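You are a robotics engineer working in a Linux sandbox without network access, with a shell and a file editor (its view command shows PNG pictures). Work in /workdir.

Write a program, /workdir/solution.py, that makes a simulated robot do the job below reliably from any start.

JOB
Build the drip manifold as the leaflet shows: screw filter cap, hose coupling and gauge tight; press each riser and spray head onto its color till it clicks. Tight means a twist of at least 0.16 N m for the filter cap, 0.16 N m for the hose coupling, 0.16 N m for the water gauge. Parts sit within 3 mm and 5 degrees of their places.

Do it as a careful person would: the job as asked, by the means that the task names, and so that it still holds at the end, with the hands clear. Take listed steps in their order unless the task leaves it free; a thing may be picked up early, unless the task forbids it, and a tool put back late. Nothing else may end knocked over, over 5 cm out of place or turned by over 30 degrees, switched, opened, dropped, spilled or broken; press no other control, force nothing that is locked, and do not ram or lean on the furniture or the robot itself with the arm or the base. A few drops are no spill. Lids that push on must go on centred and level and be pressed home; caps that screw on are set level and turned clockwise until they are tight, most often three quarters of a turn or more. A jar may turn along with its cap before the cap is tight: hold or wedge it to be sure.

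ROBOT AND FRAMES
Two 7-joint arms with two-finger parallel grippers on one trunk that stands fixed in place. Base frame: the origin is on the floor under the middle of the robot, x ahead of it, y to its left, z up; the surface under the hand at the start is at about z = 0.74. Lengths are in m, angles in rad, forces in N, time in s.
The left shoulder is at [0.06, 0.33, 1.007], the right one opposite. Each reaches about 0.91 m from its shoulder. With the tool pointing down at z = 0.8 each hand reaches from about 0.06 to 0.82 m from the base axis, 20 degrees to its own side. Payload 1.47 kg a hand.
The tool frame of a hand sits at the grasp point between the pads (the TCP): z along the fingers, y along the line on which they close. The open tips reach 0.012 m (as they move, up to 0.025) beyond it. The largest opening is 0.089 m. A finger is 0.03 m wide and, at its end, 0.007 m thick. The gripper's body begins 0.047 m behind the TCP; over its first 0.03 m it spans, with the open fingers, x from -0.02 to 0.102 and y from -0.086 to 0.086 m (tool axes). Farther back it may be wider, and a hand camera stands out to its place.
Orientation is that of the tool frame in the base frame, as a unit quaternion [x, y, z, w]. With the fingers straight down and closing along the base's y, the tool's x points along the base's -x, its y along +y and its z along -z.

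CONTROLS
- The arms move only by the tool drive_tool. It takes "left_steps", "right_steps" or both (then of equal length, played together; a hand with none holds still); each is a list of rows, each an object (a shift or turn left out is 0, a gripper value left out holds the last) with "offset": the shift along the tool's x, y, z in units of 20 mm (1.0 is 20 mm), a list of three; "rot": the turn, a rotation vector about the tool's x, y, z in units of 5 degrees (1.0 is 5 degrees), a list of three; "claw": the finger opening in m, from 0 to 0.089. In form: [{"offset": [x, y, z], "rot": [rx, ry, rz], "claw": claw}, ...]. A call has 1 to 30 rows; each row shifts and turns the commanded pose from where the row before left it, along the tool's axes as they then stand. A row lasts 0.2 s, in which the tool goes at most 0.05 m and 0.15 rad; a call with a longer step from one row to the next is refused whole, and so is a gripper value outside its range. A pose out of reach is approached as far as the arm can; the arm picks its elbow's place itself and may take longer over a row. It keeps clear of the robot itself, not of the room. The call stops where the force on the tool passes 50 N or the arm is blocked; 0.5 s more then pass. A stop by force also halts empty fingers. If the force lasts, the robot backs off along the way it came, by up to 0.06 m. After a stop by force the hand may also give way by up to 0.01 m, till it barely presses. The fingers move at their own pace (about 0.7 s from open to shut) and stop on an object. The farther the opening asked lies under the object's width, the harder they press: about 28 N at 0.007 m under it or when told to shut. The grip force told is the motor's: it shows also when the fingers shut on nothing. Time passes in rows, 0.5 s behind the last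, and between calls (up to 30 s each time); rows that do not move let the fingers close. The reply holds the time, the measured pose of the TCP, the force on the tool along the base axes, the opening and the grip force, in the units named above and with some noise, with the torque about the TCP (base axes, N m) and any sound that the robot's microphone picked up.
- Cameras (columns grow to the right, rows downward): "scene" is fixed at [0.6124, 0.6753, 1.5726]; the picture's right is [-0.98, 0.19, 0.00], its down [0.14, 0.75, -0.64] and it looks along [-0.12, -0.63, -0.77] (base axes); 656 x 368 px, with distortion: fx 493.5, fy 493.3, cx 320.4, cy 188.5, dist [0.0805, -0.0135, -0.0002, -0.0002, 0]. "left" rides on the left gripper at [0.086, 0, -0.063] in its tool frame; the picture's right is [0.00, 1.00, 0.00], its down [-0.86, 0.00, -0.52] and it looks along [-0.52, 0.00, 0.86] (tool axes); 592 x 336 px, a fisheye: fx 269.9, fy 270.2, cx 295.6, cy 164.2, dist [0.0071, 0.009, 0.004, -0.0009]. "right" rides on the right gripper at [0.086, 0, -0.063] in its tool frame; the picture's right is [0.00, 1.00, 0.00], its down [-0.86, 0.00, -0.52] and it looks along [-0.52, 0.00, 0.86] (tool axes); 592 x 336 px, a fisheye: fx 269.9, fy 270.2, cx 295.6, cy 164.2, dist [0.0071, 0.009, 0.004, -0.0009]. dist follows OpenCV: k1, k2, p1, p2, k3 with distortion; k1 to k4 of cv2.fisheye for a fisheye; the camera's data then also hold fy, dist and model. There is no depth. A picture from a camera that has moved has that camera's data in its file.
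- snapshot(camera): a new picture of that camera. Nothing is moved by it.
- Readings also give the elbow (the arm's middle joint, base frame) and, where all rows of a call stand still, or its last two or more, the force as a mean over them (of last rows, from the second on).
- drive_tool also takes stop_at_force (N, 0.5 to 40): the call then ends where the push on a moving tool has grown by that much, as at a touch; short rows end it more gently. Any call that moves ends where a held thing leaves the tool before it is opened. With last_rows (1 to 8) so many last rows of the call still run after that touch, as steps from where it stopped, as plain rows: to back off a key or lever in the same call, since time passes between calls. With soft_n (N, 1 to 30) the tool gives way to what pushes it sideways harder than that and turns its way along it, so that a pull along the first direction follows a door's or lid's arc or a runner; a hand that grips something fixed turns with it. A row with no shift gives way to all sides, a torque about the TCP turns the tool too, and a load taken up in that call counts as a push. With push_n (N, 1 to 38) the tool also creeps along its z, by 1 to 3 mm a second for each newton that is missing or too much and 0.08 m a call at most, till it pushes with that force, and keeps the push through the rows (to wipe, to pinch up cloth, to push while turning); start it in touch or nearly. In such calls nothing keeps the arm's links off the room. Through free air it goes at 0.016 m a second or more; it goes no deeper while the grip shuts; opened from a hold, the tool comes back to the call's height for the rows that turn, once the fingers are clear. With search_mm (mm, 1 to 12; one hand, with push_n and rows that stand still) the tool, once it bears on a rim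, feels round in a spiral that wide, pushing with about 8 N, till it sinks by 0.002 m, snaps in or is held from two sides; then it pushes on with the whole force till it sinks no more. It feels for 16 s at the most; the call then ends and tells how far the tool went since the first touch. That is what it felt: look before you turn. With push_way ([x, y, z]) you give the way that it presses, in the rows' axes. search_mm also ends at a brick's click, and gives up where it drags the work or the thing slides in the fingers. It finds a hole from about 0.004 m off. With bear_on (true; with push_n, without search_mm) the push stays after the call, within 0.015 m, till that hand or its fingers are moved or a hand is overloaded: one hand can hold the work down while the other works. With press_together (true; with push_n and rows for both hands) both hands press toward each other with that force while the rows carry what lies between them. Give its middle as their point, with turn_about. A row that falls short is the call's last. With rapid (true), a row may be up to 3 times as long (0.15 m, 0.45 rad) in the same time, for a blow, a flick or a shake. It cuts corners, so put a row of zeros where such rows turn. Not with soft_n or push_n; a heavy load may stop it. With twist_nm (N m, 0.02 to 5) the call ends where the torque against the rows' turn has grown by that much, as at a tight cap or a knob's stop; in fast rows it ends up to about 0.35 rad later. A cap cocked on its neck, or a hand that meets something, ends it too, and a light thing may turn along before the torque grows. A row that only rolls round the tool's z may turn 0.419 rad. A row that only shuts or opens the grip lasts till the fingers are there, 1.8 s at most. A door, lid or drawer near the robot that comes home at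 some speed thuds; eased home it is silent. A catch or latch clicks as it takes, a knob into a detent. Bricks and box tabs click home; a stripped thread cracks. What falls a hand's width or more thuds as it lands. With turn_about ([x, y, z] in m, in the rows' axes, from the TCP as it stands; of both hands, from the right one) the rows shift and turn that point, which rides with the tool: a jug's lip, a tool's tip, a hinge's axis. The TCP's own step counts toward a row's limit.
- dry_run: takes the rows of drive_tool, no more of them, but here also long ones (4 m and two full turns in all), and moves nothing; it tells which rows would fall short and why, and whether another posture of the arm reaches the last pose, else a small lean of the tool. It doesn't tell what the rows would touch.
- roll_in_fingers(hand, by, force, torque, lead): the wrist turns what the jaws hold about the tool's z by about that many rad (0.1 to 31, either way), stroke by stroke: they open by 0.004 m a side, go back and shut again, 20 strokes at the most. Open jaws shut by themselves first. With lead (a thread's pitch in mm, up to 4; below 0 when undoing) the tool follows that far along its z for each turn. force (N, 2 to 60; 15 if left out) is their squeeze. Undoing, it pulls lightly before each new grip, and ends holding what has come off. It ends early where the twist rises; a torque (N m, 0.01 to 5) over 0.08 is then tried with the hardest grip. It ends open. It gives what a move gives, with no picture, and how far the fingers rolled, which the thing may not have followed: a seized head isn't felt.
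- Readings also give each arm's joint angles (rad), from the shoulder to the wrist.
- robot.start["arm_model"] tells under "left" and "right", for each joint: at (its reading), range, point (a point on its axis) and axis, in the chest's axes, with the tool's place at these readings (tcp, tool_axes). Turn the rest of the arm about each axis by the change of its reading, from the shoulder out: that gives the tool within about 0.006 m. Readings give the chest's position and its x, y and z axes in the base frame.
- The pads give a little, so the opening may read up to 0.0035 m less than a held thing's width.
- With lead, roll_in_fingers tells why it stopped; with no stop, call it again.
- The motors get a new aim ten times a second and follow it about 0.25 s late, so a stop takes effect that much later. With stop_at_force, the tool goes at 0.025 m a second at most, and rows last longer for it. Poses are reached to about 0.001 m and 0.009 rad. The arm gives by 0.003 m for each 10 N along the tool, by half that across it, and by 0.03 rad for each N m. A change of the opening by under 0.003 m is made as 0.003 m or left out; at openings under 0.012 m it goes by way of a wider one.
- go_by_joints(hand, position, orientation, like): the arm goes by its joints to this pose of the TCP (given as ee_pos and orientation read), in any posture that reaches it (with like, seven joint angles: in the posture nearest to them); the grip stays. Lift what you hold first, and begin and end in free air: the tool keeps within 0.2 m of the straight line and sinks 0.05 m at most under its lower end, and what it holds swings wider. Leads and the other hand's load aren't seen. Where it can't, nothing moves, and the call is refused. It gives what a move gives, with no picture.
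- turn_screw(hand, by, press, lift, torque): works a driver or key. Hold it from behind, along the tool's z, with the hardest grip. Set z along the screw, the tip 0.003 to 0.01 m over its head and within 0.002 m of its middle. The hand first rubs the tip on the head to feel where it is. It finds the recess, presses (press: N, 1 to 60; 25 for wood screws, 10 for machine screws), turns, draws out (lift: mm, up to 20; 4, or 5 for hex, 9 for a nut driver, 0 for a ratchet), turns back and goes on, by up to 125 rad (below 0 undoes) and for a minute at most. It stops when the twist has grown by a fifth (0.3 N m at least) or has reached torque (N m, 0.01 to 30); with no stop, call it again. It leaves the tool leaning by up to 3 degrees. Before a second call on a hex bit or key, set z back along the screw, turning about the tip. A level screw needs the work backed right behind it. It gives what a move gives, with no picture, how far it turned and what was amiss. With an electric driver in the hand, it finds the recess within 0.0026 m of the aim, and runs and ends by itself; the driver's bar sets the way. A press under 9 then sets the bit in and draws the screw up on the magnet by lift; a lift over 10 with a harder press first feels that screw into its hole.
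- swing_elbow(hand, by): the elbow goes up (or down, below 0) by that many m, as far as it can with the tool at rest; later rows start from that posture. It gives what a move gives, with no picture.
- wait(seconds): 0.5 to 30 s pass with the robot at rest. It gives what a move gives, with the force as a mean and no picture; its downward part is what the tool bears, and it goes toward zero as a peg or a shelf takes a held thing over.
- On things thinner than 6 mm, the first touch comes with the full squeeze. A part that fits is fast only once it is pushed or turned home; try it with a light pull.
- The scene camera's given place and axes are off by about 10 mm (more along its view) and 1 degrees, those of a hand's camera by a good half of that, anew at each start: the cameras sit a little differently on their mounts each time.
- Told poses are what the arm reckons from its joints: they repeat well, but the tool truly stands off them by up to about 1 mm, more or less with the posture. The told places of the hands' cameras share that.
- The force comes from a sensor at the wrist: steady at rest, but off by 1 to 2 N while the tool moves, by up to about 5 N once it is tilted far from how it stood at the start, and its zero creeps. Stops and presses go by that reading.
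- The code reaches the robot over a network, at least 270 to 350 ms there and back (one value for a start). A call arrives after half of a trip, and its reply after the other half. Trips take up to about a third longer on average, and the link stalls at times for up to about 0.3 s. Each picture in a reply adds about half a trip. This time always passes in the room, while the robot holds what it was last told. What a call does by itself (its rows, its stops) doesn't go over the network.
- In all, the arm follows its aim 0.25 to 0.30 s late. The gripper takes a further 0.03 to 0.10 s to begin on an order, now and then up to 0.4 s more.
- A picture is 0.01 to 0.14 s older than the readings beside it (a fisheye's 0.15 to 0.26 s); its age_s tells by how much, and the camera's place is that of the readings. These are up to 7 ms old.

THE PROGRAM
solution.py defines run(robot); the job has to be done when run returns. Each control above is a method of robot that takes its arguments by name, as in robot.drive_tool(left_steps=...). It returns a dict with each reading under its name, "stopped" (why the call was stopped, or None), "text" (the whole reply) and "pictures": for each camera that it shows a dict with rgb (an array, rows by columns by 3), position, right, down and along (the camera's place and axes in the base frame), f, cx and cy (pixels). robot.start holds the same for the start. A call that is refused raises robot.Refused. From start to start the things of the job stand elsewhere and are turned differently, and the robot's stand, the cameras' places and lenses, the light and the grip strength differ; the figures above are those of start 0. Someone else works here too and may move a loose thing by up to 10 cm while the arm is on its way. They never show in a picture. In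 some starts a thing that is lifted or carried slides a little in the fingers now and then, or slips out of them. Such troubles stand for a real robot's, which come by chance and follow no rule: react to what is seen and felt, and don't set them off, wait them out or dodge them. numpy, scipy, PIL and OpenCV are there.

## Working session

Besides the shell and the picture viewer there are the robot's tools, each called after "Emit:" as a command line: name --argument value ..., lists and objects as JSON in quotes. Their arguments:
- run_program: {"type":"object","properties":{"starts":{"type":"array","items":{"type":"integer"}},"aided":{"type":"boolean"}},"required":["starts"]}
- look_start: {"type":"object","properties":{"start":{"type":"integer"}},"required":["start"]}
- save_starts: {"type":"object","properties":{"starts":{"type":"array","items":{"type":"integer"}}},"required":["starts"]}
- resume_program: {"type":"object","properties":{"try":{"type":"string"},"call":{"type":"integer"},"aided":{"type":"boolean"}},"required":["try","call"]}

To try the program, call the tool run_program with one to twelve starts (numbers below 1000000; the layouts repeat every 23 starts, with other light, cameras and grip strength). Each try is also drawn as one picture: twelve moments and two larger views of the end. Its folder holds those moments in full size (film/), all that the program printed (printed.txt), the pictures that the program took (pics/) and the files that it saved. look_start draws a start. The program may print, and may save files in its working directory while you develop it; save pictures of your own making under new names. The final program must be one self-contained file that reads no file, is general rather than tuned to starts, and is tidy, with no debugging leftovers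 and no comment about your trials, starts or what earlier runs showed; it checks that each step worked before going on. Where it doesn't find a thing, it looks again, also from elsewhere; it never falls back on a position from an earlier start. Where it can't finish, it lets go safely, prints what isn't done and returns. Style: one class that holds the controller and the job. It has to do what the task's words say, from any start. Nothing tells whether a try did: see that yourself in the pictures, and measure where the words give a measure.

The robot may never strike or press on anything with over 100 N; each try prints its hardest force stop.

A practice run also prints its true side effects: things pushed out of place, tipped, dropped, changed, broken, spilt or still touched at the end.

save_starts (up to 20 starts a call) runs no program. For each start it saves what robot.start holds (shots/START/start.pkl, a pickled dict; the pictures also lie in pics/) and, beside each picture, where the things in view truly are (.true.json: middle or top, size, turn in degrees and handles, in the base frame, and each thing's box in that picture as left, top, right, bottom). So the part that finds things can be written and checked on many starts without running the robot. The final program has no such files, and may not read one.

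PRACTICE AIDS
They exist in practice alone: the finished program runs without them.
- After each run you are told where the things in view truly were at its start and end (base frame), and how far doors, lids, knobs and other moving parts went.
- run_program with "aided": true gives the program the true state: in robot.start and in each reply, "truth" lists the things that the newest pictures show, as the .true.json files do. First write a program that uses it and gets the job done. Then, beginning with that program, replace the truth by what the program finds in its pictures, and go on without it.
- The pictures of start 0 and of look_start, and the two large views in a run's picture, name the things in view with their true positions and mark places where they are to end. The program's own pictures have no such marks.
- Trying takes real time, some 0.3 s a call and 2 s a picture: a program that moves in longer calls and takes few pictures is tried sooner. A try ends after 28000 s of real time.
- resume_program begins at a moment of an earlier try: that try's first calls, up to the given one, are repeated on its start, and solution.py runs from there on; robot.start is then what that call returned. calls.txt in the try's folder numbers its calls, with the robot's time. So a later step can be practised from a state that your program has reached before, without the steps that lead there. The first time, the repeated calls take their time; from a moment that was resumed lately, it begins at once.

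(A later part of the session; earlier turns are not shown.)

```bash
cd /workdir; ls runs | tail -12; for s in 1 15 0; do echo "=== start $s"; d=$(ls -d runs/066_start$s runs/066_start${s}_* 2>/dev/null | head -1); echo $d; cat $d/falls.txt; grep -E "Setback|Giving|== " $d/log.txt | cut -c1-200; done
```

```text
064_start2
064_start5
064_start8
065_start268
066_start0
066_start1
066_start13
066_start15
066_start16
066_start2
066_start5
066_start9
=== start 1
runs/066_start1
{'name': 'filter screen', 'leg': 0, 'at': [-146.0, -87.0, 53.0], 'call': 60, 'end': [-174.0, -126.0, 13.0, 90], 'done': True, 'setbacks': 1}
{'name': 'filter cap', 'leg': 1, 'at': [-128.0, -80.0, 97.0], 'call': 132, 'end': [-85.0, -1.0, 92.0, 0], 'done': True, 'setbacks': 1}
{'name': 'hose coupling', 'leg': 1, 'at': [-135.0, -18.0, 144.0], 'call': 211, 'end': [-145.0, -101.0, 13.0, 104], 'done': True, 'setbacks': 1}
{'name': 'water gauge', 'leg': 0, 'at': [-112.0, -74.0, 49.0], 'call': 308, 'end': [-111.0, -75.0, 19.0, 0], 'done': True, 'setbacks': 1}
{'name': 'yellow riser', 'leg': 1, 'at': [80.0, -11.0, 146.0], 'call': 467, 'end': [59.0, -98.0, 8.0, 93], 'done': True, 'setbacks': 1}
{'name': 'green riser', 'leg': 1, 'at': [121.0, -25.0, 138.0], 'call': 548, 'end': [72.0, -114.0, 8.0, 92], 'done': True, 'setbacks': 2}
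{'name': 'blue riser', 'leg': 1, 'at': [162.0, -31.0, 145.0], 'call': 620, 'end': [74.0, -159.0, 8.0, 92], 'done': True, 'setbacks': 1}
{'name': 'yellow spray head', 'leg': 1, 'at': [11.0, -86.0, 77.0], 'call': 697, 'end': [-43.0, -154.0, 11.0, 0], 'done': True, 'setbacks': 1}
{'name': 'green spray head', 'leg': 1, 'at': [23.0, -146.0, 47.0], 'call': 759, 'end': [64.0, -129.0, 11.0, 0], 'done': True, 'setbacks': 1}
{'name': 'blue spray head', 'leg': 1, 'at': [168.0, -73.0, 67.0], 'call': 970, 'end': [162.0, -94.0, 11.0, 0], 'done': True, 'setbacks': 14}
== filter screen loose call 46 t 71.1 cpu 29
== filter screen held call 58 t 119.5 cpu 30
Setback: DROP filter screen.
== filter screen lost call 62 t 127.0 cpu 30
== filter screen loose call 66 t 131.6 cpu 31
== filter screen held call 76 t 148.8 cpu 34
== filter screen loose call 84 t 163.8 cpu 36
== filter screen held call 94 t 176.5 cpu 37
== filter screen held call 102 t 193.0 cpu 39
== filter screen set call 115 t 214.9 cpu 40
== filter cap loose call 116 t 214.9 cpu 40
== filter cap held call 127 t 236.9 cpu 41
Setback: DROP filter cap.
== filter cap lost call 134 t 252.9 cpu 41
== filter cap loose call 138 t 257.7 cpu 42
== filter cap held call 148 t 273.0 cpu 43
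== filter cap set call 158 t 289.3 cpu 44
== hose coupling loose call 196 t 385.9 cpu 44
== hose coupling held call 207 t 406.7 cpu 45
Setback: DROP hose coupling.
== hose coupling lost call 213 t 422.2 cpu 46
== hose coupling loose call 217 t 427.4 cpu 47
== hose coupling held call 227 t 447.8 cpu 50
== hose coupling loose call 235 t 463.6 cpu 53
== hose coupling held call 245 t 476.9 cpu 53
== hose coupling set call 257 t 498.6 cpu 54
== water gauge loose call 294 t 591.4 cpu 55
== water gauge held call 306 t 615.4 cpu 56
Setback: DROP water gauge.
== water gauge lost call 310 t 623.0 cpu 56
== water gauge loose call 316 t 636.0 cpu 58
== water gauge held call 328 t 661.6 cpu 59
== water gauge set call 340 t 679.6 cpu 60
== red riser lost call 378 t 772.4 cpu 61
Setback: the red riser is nowhere to be seen.
== red riser lost call 403 t 822.7 cpu 67
Setback: the red riser is nowhere to be seen.
== red riser lost call 428 t 872.1 cpu 73
Setback: the red riser is nowhere to be seen.
Giving up red riser
== yellow riser loose call 453 t 923.0 cpu 79
== yellow riser held call 463 t 941.6 cpu 79
Setback: DROP yellow riser.
== yellow riser lost call 469 t 952.9 cpu 80
== yellow riser loose call 473 t 956.6 cpu 81
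== yellow riser held call 483 t 974.1 cpu 82
== yellow riser loose call 491 t 993.0 cpu 85
== yellow riser held call 503 t 1015.0 cpu 85
== yellow riser set call 517 t 1045.0 cpu 87
== green riser loose call 534 t 1080.7 cpu 87
== green riser held call 544 t 1095.5 cpu 88
Setback: DROP green riser.
== green riser lost call 550 t 1105.9 cpu 89
== green riser loose call 554 t 1111.3 cpu 91
Setback: the fingers met something beside the green riser.
== green riser loose call 564 t 1135.0 cpu 91
== green riser held call 573 t 1147.5 cpu 92
== green riser set call 586 t 1170.4 cpu 94
== blue riser loose call 606 t 1211.1 cpu 94
== blue riser held call 616 t 1224.6 cpu 95
Setback: DROP blue riser.
== blue riser lost call 622 t 1233.8 cpu 95
== blue riser loose call 626 t 1239.9 cpu 97
== blue riser held call 636 t 1255.5 cpu 97
== blue riser set call 667 t 1305.6 cpu 99
== yellow spray head loose call 681 t 1328.2 cpu 100
== yellow spray head held call 693 t 1350.5 cpu 100
Setback: DROP yellow spray head.
== yellow spray head lost call 699 t 1363.6 cpu 102
== yellow spray head loose call 705 t 1376.7 cpu 103
== yellow spray head held call 715 t 1392.0 cpu 103
== yellow spray head set call 730 t 1418.2 cpu 104
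== green spray head loose call 745 t 1438.7 cpu 105
== green spray head held call 755 t 1454.9 cpu 106
Setback: DROP green spray head.
== green spray head lost call 761 t 1466.5 cpu 109
== green spray head loose call 765 t 1472.0 cpu 110
== green spray head held call 775 t 1487.6 cpu 110
== green spray head set call 790 t 1512.0 cpu 112
== blue spray head loose call 805 t 1532.4 cpu 112
== blue spray head loose call 813 t 1558.0 cpu 120
== blue spray head loose call 819 t 1575.3 cpu 129
Setback: the fingers missed the blue spray head.
== blue spray head loose call 832 t 1613.3 cpu 139
Setback: the fingers missed the blue spray head.
== blue spray head loose call 846 t 1652.5 cpu 147
Setback: the fingers missed the blue spray head.
== blue spray head loose call 855 t 1673.5 cpu 155
Setback: the fingers missed the blue spray head.
== blue spray head loose call 864 t 1694.2 cpu 163
Setback: the fingers missed the blue spray head.
== blue spray head loose call 873 t 1716.9 cpu 172
Setback: the fingers missed the blue spray head.
== blue spray head loose call 882 t 1738.6 cpu 181
Setback: the fingers missed the blue spray head.
== blue spray head loose call 891 t 1760.3 cpu 190
Setback: the fingers missed the blue spray head.
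== blue spray head loose call 900 t 1782.5 cpu 200
Setback: the fingers missed the blue spray head.
== blue spray head loose call 909 t 1803.5 cpu 208
Setback: the fingers missed the blue spray head.
== blue spray head loose call 917 t 1824.2 cpu 217
Setback: the fingers missed the blue spray head.
== blue spray head loose call 927 t 1847.5 cpu 225
== blue spray head loose call 932 t 1862.3 cpu 233
Setback: the fingers missed the blue spray head.
== blue spray head loose call 941 t 1883.4 cpu 240
Setback: the blue spray head is not where it was.
== blue spray head lost call 947 t 1897.8 cpu 242
== blue spray head loose call 956 t 1914.7 cpu 245
== blue spray head held call 965 t 1930.1 cpu 246
Setback: DROP blue spray head.
== blue spray head lost call 972 t 1945.5 cpu 247
== blue spray head loose call 976 t 1951.6 cpu 248
== blue spray head held call 986 t 1970.2 cpu 249
== blue spray head set call 998 t 1990.3 cpu 250
=== start 15
runs/066_start15
{'name': 'filter screen', 'leg': 0, 'at': [-326.0, -92.0, 53.0], 'call': 61, 'end': [-336.0, -124.0, 13.0, 90], 'done': True, 'setbacks': 1}
{'name': 'filter cap', 'leg': 0, 'at': [14.0, -87.0, 43.0], 'call': 104, 'end': [-85.0, 0.0, 92.0, 0], 'done': True, 'setbacks': 1}
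{'name': 'water gauge', 'leg': 0, 'at': [-90.0, -92.0, 63.0], 'call': 288, 'end': [-142.0, -86.0, 21.0, 90], 'done': True, 'setbacks': 2}
{'name': 'red riser', 'leg': 1, 'at': [7.0, -136.0, 91.0], 'call': 530, 'end': [11.0, -137.0, 8.0, 95], 'done': True, 'setbacks': 1}
{'name': 'yellow riser', 'leg': 0, 'at': [285.0, 20.0, 77.0], 'call': 637, 'done': False, 'setbacks': 4}
{'name': 'green riser', 'leg': 1, 'at': [115.0, -13.0, 139.0], 'call': 687, 'done': False, 'setbacks': 4}
{'name': 'blue riser', 'leg': 1, 'at': [169.0, -45.0, 112.0], 'call': 861, 'end': [214.0, -42.0, 8.0, 92], 'done': True, 'setbacks': 4}
{'name': 'red spray head', 'leg': 1, 'at': [98.0, -121.0, 43.0], 'call': 987, 'end': [141.0, -110.0, 8.0, 94], 'done': True, 'setbacks': 1}
{'name': 'blue spray head', 'leg': 1, 'at': [74.0, -39.0, 192.0], 'call': 1045, 'end': [116.0, -130.0, 11.0, 180], 'done': True, 'setbacks': 1}
== filter screen loose call 47 t 73.3 cpu 30
== filter screen held call 59 t 119.8 cpu 31
Setback: DROP filter screen.
== filter screen lost call 63 t 125.6 cpu 32
== filter screen loose call 67 t 129.3 cpu 32
== filter screen held call 77 t 143.8 cpu 33
== filter screen set call 91 t 170.4 cpu 34
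== filter cap loose call 92 t 170.4 cpu 34
== filter cap held call 102 t 187.2 cpu 34
Setback: DROP filter cap.
== filter cap lost call 106 t 193.9 cpu 35
== filter cap loose call 110 t 201.6 cpu 36
== filter cap held call 120 t 216.7 cpu 36
== filter cap set call 132 t 233.3 cpu 37
== hose coupling loose call 170 t 322.8 cpu 38
Setback: the hose coupling is not where it was.
== hose coupling lost call 176 t 331.7 cpu 39
== hose coupling loose call 179 t 336.5 cpu 40
Setback: the hose coupling is not where it was.
== hose coupling lost call 183 t 348.2 cpu 43
Setback: the hose coupling is nowhere to be seen.
== hose coupling lost call 212 t 408.4 cpu 59
Setback: the hose coupling is nowhere to be seen.
== hose coupling lost call 243 t 471.5 cpu 73
Setback: the hose coupling is nowhere to be seen.
Giving up hose coupling
== water gauge loose call 274 t 532.4 cpu 85
== water gauge held call 286 t 554.7 cpu 85
Setback: DROP water gauge.
== water gauge lost call 290 t 564.4 cpu 86
== water gauge loose call 321 t 645.0 cpu 122
== water gauge held call 331 t 675.4 cpu 129
== water gauge loose call 339 t 693.4 cpu 134
== water gauge held call 349 t 709.0 cpu 135
== water gauge set call 394 t 772.1 cpu 137
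Setback: the water gauge is not on its port.
== water gauge lost call 402 t 791.6 cpu 137
== water gauge loose call 433 t 873.0 cpu 166
== water gauge held call 445 t 902.4 cpu 169
== water gauge loose call 454 t 932.6 cpu 176
== water gauge held call 464 t 951.3 cpu 177
== water gauge set call 476 t 971.4 cpu 178
== red riser loose call 514 t 1068.5 cpu 178
== red riser held call 526 t 1087.7 cpu 179
Setback: DROP red riser.
== red riser lost call 532 t 1100.7 cpu 181
== red riser loose call 538 t 1112.3 cpu 183
== red riser held call 548 t 1129.4 cpu 183
== red riser set call 564 t 1158.0 cpu 185
== yellow riser lost call 579 t 1183.6 cpu 185
Setback: the yellow riser is nowhere to be seen.
== yellow riser lost call 606 t 1236.9 cpu 195
== yellow riser loose call 625 t 1275.9 cpu 199
== yellow riser held call 635 t 1290.2 cpu 200
Setback: DROP yellow riser.
== yellow riser lost call 639 t 1295.7 cpu 200
Setback: the right hand did not arrive (stopped in row 5 (right hand): the held thing left the tool; the commanded pose is now the measured one).
== yellow riser lost call 642 t 1299.4 cpu 200
Setback: the yellow riser is nowhere to be seen.
Giving up yellow riser
== green riser loose call 671 t 1359.2 cpu 218
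== green riser held call 683 t 1383.0 cpu 218
Setback: DROP green riser.
== green riser lost call 689 t 1394.2 cpu 219
Setback: the green riser is nowhere to be seen.
== green riser lost call 767 t 1559.5 cpu 254
Setback: the green riser is nowhere to be seen.
== green riser lost call 806 t 1644.9 cpu 275
Setback: the green riser is nowhere to be seen.
Giving up green riser
== blue riser loose call 845 t 1732.9 cpu 294
== blue riser held call 857 t 1756.0 cpu 294
Setback: DROP blue riser.
== blue riser lost call 863 t 1765.3 cpu 295
== blue riser loose call 867 t 1771.4 cpu 297
Setback: the fingers met something beside the blue riser.
== blue riser loose call 875 t 1785.5 cpu 298
Setback: the fingers met something beside the blue riser.
== blue riser loose call 885 t 1806.3 cpu 300
Setback: the fingers met something beside the blue riser.
== blue riser loose call 894 t 1825.1 cpu 301
== blue riser held call 905 t 1846.3 cpu 303
== blue riser loose call 913 t 1865.8 cpu 305
== blue riser held call 925 t 1887.3 cpu 306
== blue riser set call 958 t 1938.5 cpu 308
== red spray head loose call 973 t 1963.2 cpu 308
== red spray head held call 983 t 1978.7 cpu 310
Setback: DROP red spray head.
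== red spray head lost call 989 t 1992.3 cpu 313
== red spray head loose call 995 t 2003.8 cpu 314
== red spray head held call 1007 t 2024.9 cpu 315
== red spray head set call 1021 t 2048.3 cpu 316
== blue spray head loose call 1029 t 2062.2 cpu 317
== blue spray head held call 1041 t 2083.4 cpu 318
Setback: DROP blue spray head.
== blue spray head lost call 1047 t 2098.4 cpu 319
== blue spray head loose call 1054 t 2112.8 cpu 321
== blue spray head held call 1064 t 2154.8 cpu 348
== blue spray head loose call 1072 t 2174.9 cpu 353
== blue spray head loose call 1077 t 2182.2 cpu 354
== blue spray head held call 1086 t 2194.5 cpu 354
== blue spray head set call 1101 t 2221.2 cpu 356
=== start 0
runs/066_start0
{'name': 'filter screen', 'leg': 0, 'at': [19.0, -89.0, 53.0], 'call': 60, 'end': [46.0, -88.0, 13.0, 90], 'done': True, 'setbacks': 1}
{'name': 'filter cap', 'leg': 1, 'at': [-93.0, -18.0, 151.0], 'call': 105, 'end': [-142.0, -200.0, 14.0, 180], 'done': True, 'setbacks': 3}
{'name': 'water gauge', 'leg': 1, 'at': [-15.0, 0.0, 119.0], 'call': 430, 'end': [-66.0, -97.0, 21.0, 90], 'done': True, 'setbacks': 1}
{'name': 'red riser', 'leg': 0, 'at': [67.0, -88.0, 39.0], 'call': 530, 'end': [99.0, -84.0, 8.0, 95], 'done': True, 'setbacks': 1}
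{'name': 'yellow riser', 'leg': 1, 'at': [97.0, -75.0, 98.0], 'call': 591, 'end': [98.0, -75.0, 41.0, 0], 'done': False, 'setbacks': 16}
{'name': 'green riser', 'leg': 1, 'at': [121.0, -40.0, 138.0], 'call': 775, 'end': [199.0, -76.0, 8.0, 92], 'done': True, 'setbacks': 1}
{'name': 'blue riser', 'leg': 1, 'at': [152.0, 1.0, 161.0], 'call': 831, 'end': [145.0, -1.0, 159.0, 17], 'done': False, 'setbacks': 6}
{'name': 'green spray head', 'leg': 1, 'at': [83.0, -102.0, 108.0], 'call': 1077, 'end': [-6.0, -139.0, 8.0, 94], 'done': True, 'setbacks': 1}
== filter screen loose call 46 t 67.9 cpu 30
== filter screen held call 58 t 115.1 cpu 30
Setback: DROP filter screen.
== filter screen lost call 62 t 119.9 cpu 31
== filter screen loose call 66 t 123.3 cpu 32
== filter screen held call 76 t 138.7 cpu 32
== filter screen set call 90 t 162.7 cpu 33
== filter cap loose call 91 t 162.7 cpu 33
== filter cap held call 101 t 178.1 cpu 34
Setback: DROP filter cap.
== filter cap lost call 107 t 187.7 cpu 35
== filter cap loose call 111 t 192.9 cpu 36
== filter cap held call 121 t 208.2 cpu 36
Setback: the filter cap does not go onto its port.
== filter cap held call 147 t 243.5 cpu 38
== filter cap loose call 155 t 258.1 cpu 39
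== filter cap held call 164 t 282.6 cpu 51
== filter cap loose call 170 t 300.0 cpu 55
Setback: the filter cap is not where it was.
== filter cap loose call 174 t 306.6 cpu 56
== filter cap held call 183 t 318.6 cpu 57
== filter cap set call 195 t 336.4 cpu 58
== hose coupling loose call 267 t 504.5 cpu 58
Setback: the hose coupling is not where it was.
== hose coupling lost call 271 t 511.7 cpu 60
Setback: the hose coupling is nowhere to be seen.
== hose coupling lost call 305 t 589.1 cpu 74
Setback: the hose coupling is nowhere to be seen.
== hose coupling lost call 340 t 667.8 cpu 93
== hose coupling loose call 375 t 745.7 cpu 107
Setback: the hose coupling is not where it was.
== hose coupling lost call 383 t 769.3 cpu 115
Setback: the hose coupling is nowhere to be seen.
Giving up hose coupling
== water gauge loose call 416 t 837.9 cpu 130
== water gauge held call 426 t 856.5 cpu 130
Setback: DROP water gauge.
== water gauge lost call 432 t 866.6 cpu 131
== water gauge loose call 436 t 871.2 cpu 132
== water gauge held call 448 t 896.4 cpu 136
== water gauge loose call 456 t 914.4 cpu 140
== water gauge held call 466 t 930.1 cpu 141
== water gauge set call 478 t 947.8 cpu 142
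== red riser loose call 516 t 1042.5 cpu 143
== red riser held call 528 t 1063.6 cpu 143
Setback: DROP red riser.
== red riser lost call 532 t 1069.5 cpu 144
== red riser loose call 538 t 1081.4 cpu 146
== red riser held call 550 t 1103.5 cpu 146
== red riser set call 564 t 1127.4 cpu 148
== yellow riser loose call 577 t 1147.2 cpu 148
== yellow riser held call 587 t 1160.4 cpu 149
Setback: DROP yellow riser.
== yellow riser lost call 593 t 1170.6 cpu 150
== yellow riser loose call 597 t 1175.1 cpu 151
== yellow riser held call 607 t 1189.4 cpu 152
Setback: the yellow riser does not go onto its port.
== yellow riser held call 631 t 1221.1 cpu 153
== yellow riser loose call 639 t 1235.1 cpu 155
Setback: the yellow riser is not where it was.
== yellow riser loose call 645 t 1249.4 cpu 156
== yellow riser held call 654 t 1262.2 cpu 157
Setback: the yellow riser does not go onto its port.
== yellow riser held call 680 t 1296.6 cpu 159
== yellow riser loose call 688 t 1309.0 cpu 160
== yellow riser held call 698 t 1322.6 cpu 161
== yellow riser set call 722 t 1356.7 cpu 162
Setback: the yellow riser is not on its port.
== yellow riser lost call 726 t 1360.4 cpu 163
== yellow riser loose call 731 t 1371.4 cpu 164
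Setback: there is no room to grasp the yellow riser.
== yellow riser lost call 731 t 1371.4 cpu 167
== yellow riser loose call 734 t 1380.1 cpu 169
Setback: there is no room to grasp the yellow riser.
== yellow riser lost call 734 t 1380.1 cpu 172
== yellow riser loose call 737 t 1389.8 cpu 173
Setback: there is no room to grasp the yellow riser.
== yellow riser lost call 737 t 1389.8 cpu 177
== yellow riser loose call 740 t 1399.0 cpu 178
Setback: there is no room to grasp the yellow riser.
== yellow riser lost call 740 t 1399.0 cpu 181
== yellow riser loose call 743 t 1408.5 cpu 183
Setback: there is no room to grasp the yellow riser.
== yellow riser lost call 743 t 1408.5 cpu 186
== yellow riser loose call 746 t 1417.7 cpu 187
Setback: there is no room to grasp the yellow riser.
== yellow riser lost call 746 t 1417.7 cpu 191
== yellow riser loose call 749 t 1427.2 cpu 192
Setback: there is no room to grasp the yellow riser.
== yellow riser lost call 749 t 1427.2 cpu 195
== yellow riser loose call 752 t 1436.2 cpu 197
Setback: there is no room to grasp the yellow riser.
== yellow riser lost call 752 t 1436.2 cpu 200
== yellow riser loose call 755 t 1445.8 cpu 201
Setback: there is no room to grasp the yellow riser.
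== yellow riser lost call 755 t 1445.8 cpu 204
== yellow riser loose call 758 t 1454.5 cpu 206
Setback: there is no room to grasp the yellow riser.
== yellow riser lost call 758 t 1454.5 cpu 209
== yellow riser loose call 761 t 1463.6 cpu 210
Setback: there is no room to grasp the yellow riser.
Giving up yellow riser
== green riser loose call 761 t 1463.6 cpu 213
== green riser held call 771 t 1482.0 cpu 214
Setback: DROP green riser.
== green riser lost call 777 t 1491.4 cpu 215
== green riser loose call 781 t 1495.6 cpu 216
== green riser held call 791 t 1512.2 cpu 216
== green riser set call 803 t 1530.3 cpu 217
== blue riser loose call 817 t 1551.3 cpu 218
== blue riser held call 827 t 1564.4 cpu 218
Setback: DROP blue riser.
== blue riser lost call 833 t 1573.4 cpu 219
Setback: the right hand did not arrive (None).
== blue riser lost call 836 t 1577.5 cpu 219
Setback: the blue riser is nowhere to be seen.
== blue riser lost call 871 t 1651.5 cpu 240
== blue riser loose call 876 t 1665.6 cpu 242
Setback: the right hand did not arrive (stopped in row 8 (right hand): the held thing left the tool; the commanded pose is now the measured one).
== blue riser loose call 878 t 1670.2 cpu 242
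Setback: the blue riser is not where it was.
== blue riser lost call 881 t 1673.7 cpu 243
Setback: the blue riser is nowhere to be seen.
Giving up blue riser
== red spray head loose call 914 t 1743.5 cpu 261
Setback: the fingers met something beside the red spray head.
== red spray head loose call 922 t 1761.7 cpu 262
Setback: the fingers met something beside the red spray head.
== red spray head loose call 928 t 1770.2 cpu 262
Setback: the fingers met something beside the red spray head.
== red spray head loose call 938 t 1788.0 cpu 263
Setback: the fingers met something beside the red spray head.
== red spray head loose call 944 t 1796.5 cpu 264
Setback: the fingers met something beside the red spray head.
== red spray head loose call 950 t 1805.1 cpu 264
Setback: the fingers met something beside the red spray head.
== red spray head loose call 957 t 1819.3 cpu 265
Setback: the fingers met something beside the red spray head.
== red spray head loose call 966 t 1837.0 cpu 266
Setback: the fingers met something beside the red spray head.
== red spray head loose call 972 t 1845.8 cpu 266
Setback: the fingers met something beside the red spray head.
== red spray head loose call 978 t 1854.6 cpu 267
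Setback: the fingers met something beside the red spray head.
== red spray head loose call 985 t 1869.0 cpu 268
Setback: the fingers met something beside the red spray head.
== red spray head loose call 992 t 1879.0 cpu 268
Setback: the fingers met something beside the red spray head.
== red spray head loose call 1001 t 1896.2 cpu 269
Setback: the fingers met something beside the red spray head.
== red spray head loose call 1010 t 1914.0 cpu 270
Setback: the fingers met something beside the red spray head.
== red spray head loose call 1019 t 1931.0 cpu 270
Setback: the fingers met something beside the red spray head.
== red spray head loose call 1028 t 1948.2 cpu 271
Setback: the fingers met something beside the red spray head.
== red spray head loose call 1034 t 1957.0 cpu 272
Setback: the fingers met something beside the red spray head.
== red spray head loose call 1041 t 1970.8 cpu 272
Setback: the fingers met something beside the red spray head.
== red spray head loose call 1047 t 1979.6 cpu 273
Setback: the fingers met something beside the red spray head.
== red spray head loose call 1053 t 1988.7 cpu 274
Setback: the fingers met something beside the red spray head.
Giving up red spray head
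== green spray head loose call 1062 t 2006.8 cpu 275
== green spray head held call 1073 t 2027.2 cpu 276
Setback: DROP green spray head.
== green spray head lost call 1079 t 2038.7 cpu 277
== green spray head loose call 1085 t 2050.4 cpu 277
== green spray head held call 1094 t 2063.0 cpu 278
== green spray head set call 1109 t 2087.7 cpu 279
```

```bash
cd /workdir; cat dev/fall2.py; cat mk.sh; wc -l src/*.py
```

```text
DROPPED=set(); _go=Debug.go_along; _carry=Debug.carry; _fit=Debug.fit; _R.stage=None; _R.out=open('falls.txt','w'); _R.last=None
def _c2(s,maps,goal,joints):
    _R.rng=np.random.default_rng(int(1000*s.state['time'])); _R.stage=None if s.held.part.name in DROPPED else int(_R.rng.random()<0.7); _R.leg=0
    try: _carry(s,maps,goal,joints)
    finally: _R.stage=None
def _t(s,*a,**k):
    _R.leg=1; return Assembler.travel(s,*a,**k)
def _g(s,hand,path):
    if s.held and _R.stage is not None and _R.leg>=_R.stage and len(path)>3:
        k=_R.rng.integers(2,len(path)); held=s.held; part=held.part
        if not _go(s,hand,path[:k]): return False
        DROPPED.add(part.name); s.held=None
        _R.last=dict(name=part.name,leg=_R.leg,at=apply(inverse(s.manifold),middle_of(part,s.tool(hand)@held.hold)[None])[0].round().tolist(),call=_R.n)
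        rows=rows_along(path[k-1:k+1]); rows[0]['claw']=(held.width+7)/1000; s.drive(hand,rows+[{}]*3); s.grip(hand,0); _R.T.pop(part.name,None); _R.first=None
        part.state,part.at,s.fumbled='lost',s.tool(hand),hand
        raise RuntimeError('DROP '+part.name)
    return _go(s,hand,path)
_adv=Debug.advance
def _a(s,part):
    try: return _adv(s,part)
    finally:
        t=_R.T.get(part.name)
        if _R.last and t and 'end' not in _R.last and part.state!='lost': _R.last['end']=apply(inverse(s.manifold),_c(t)[None])[0].round().tolist()+[t['tilt']]
def _f(s,part):
    if 'head' in part.name and [p for p in s.parts if p.name==part.name.split()[0]+' riser'][0].state!='done': return True
    steps=s.setbacks=lost=0; _R.last=None
    while part.state!='done' and steps+3*s.setbacks<80 and lost<3:
        steps+=1; was=part.state; s.setbacks+=not s.attempt(s.advance,part); lost+=was==part.state=='lost'
    if _R.last: builtins.print(repr(dict(_R.last,done=part.state=='done',setbacks=s.setbacks)),file=_R.out,flush=True)
    if part.state!='done':
        print('Giving up',part.name)
        for step in (s.put_down,s.let_go):
            if s.held: s.attempt(step)
    return True
Debug.go_along=_g; Debug.carry=_c2; Debug.fit=_f; Debug.travel=_t; Debug.advance=_a
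#!/bin/bash
# mk.sh [final | RUN CALL]
cd /workdir
cat src/a_geometry.py src/b_shapes.py src/b2_parts.py src/c_vision.py src/d_finding.py src/e_motion.py src/f_job.py > core.py
if [ "$1" = final ]; then cp core.py solution.py; else
 { cat core.py; if [ -n "$1" ]; then echo "RESUME,CALL='$(ls -d /workdir/runs/$1*|head -1)',$2"; else echo "RESUME=None"; fi; cat dev/debug.py; [ -n "$3" ] && cat dev/$3.py; } > solution.py; fi
python3 -m py_compile solution.py && wc -l core.py
   208 src/a_geometry.py
   186 src/b2_parts.py
    82 src/b_shapes.py
   275 src/c_vision.py
   307 src/d_finding.py
   433 src/e_motion.py
   484 src/f_job.py
  1975 total
```

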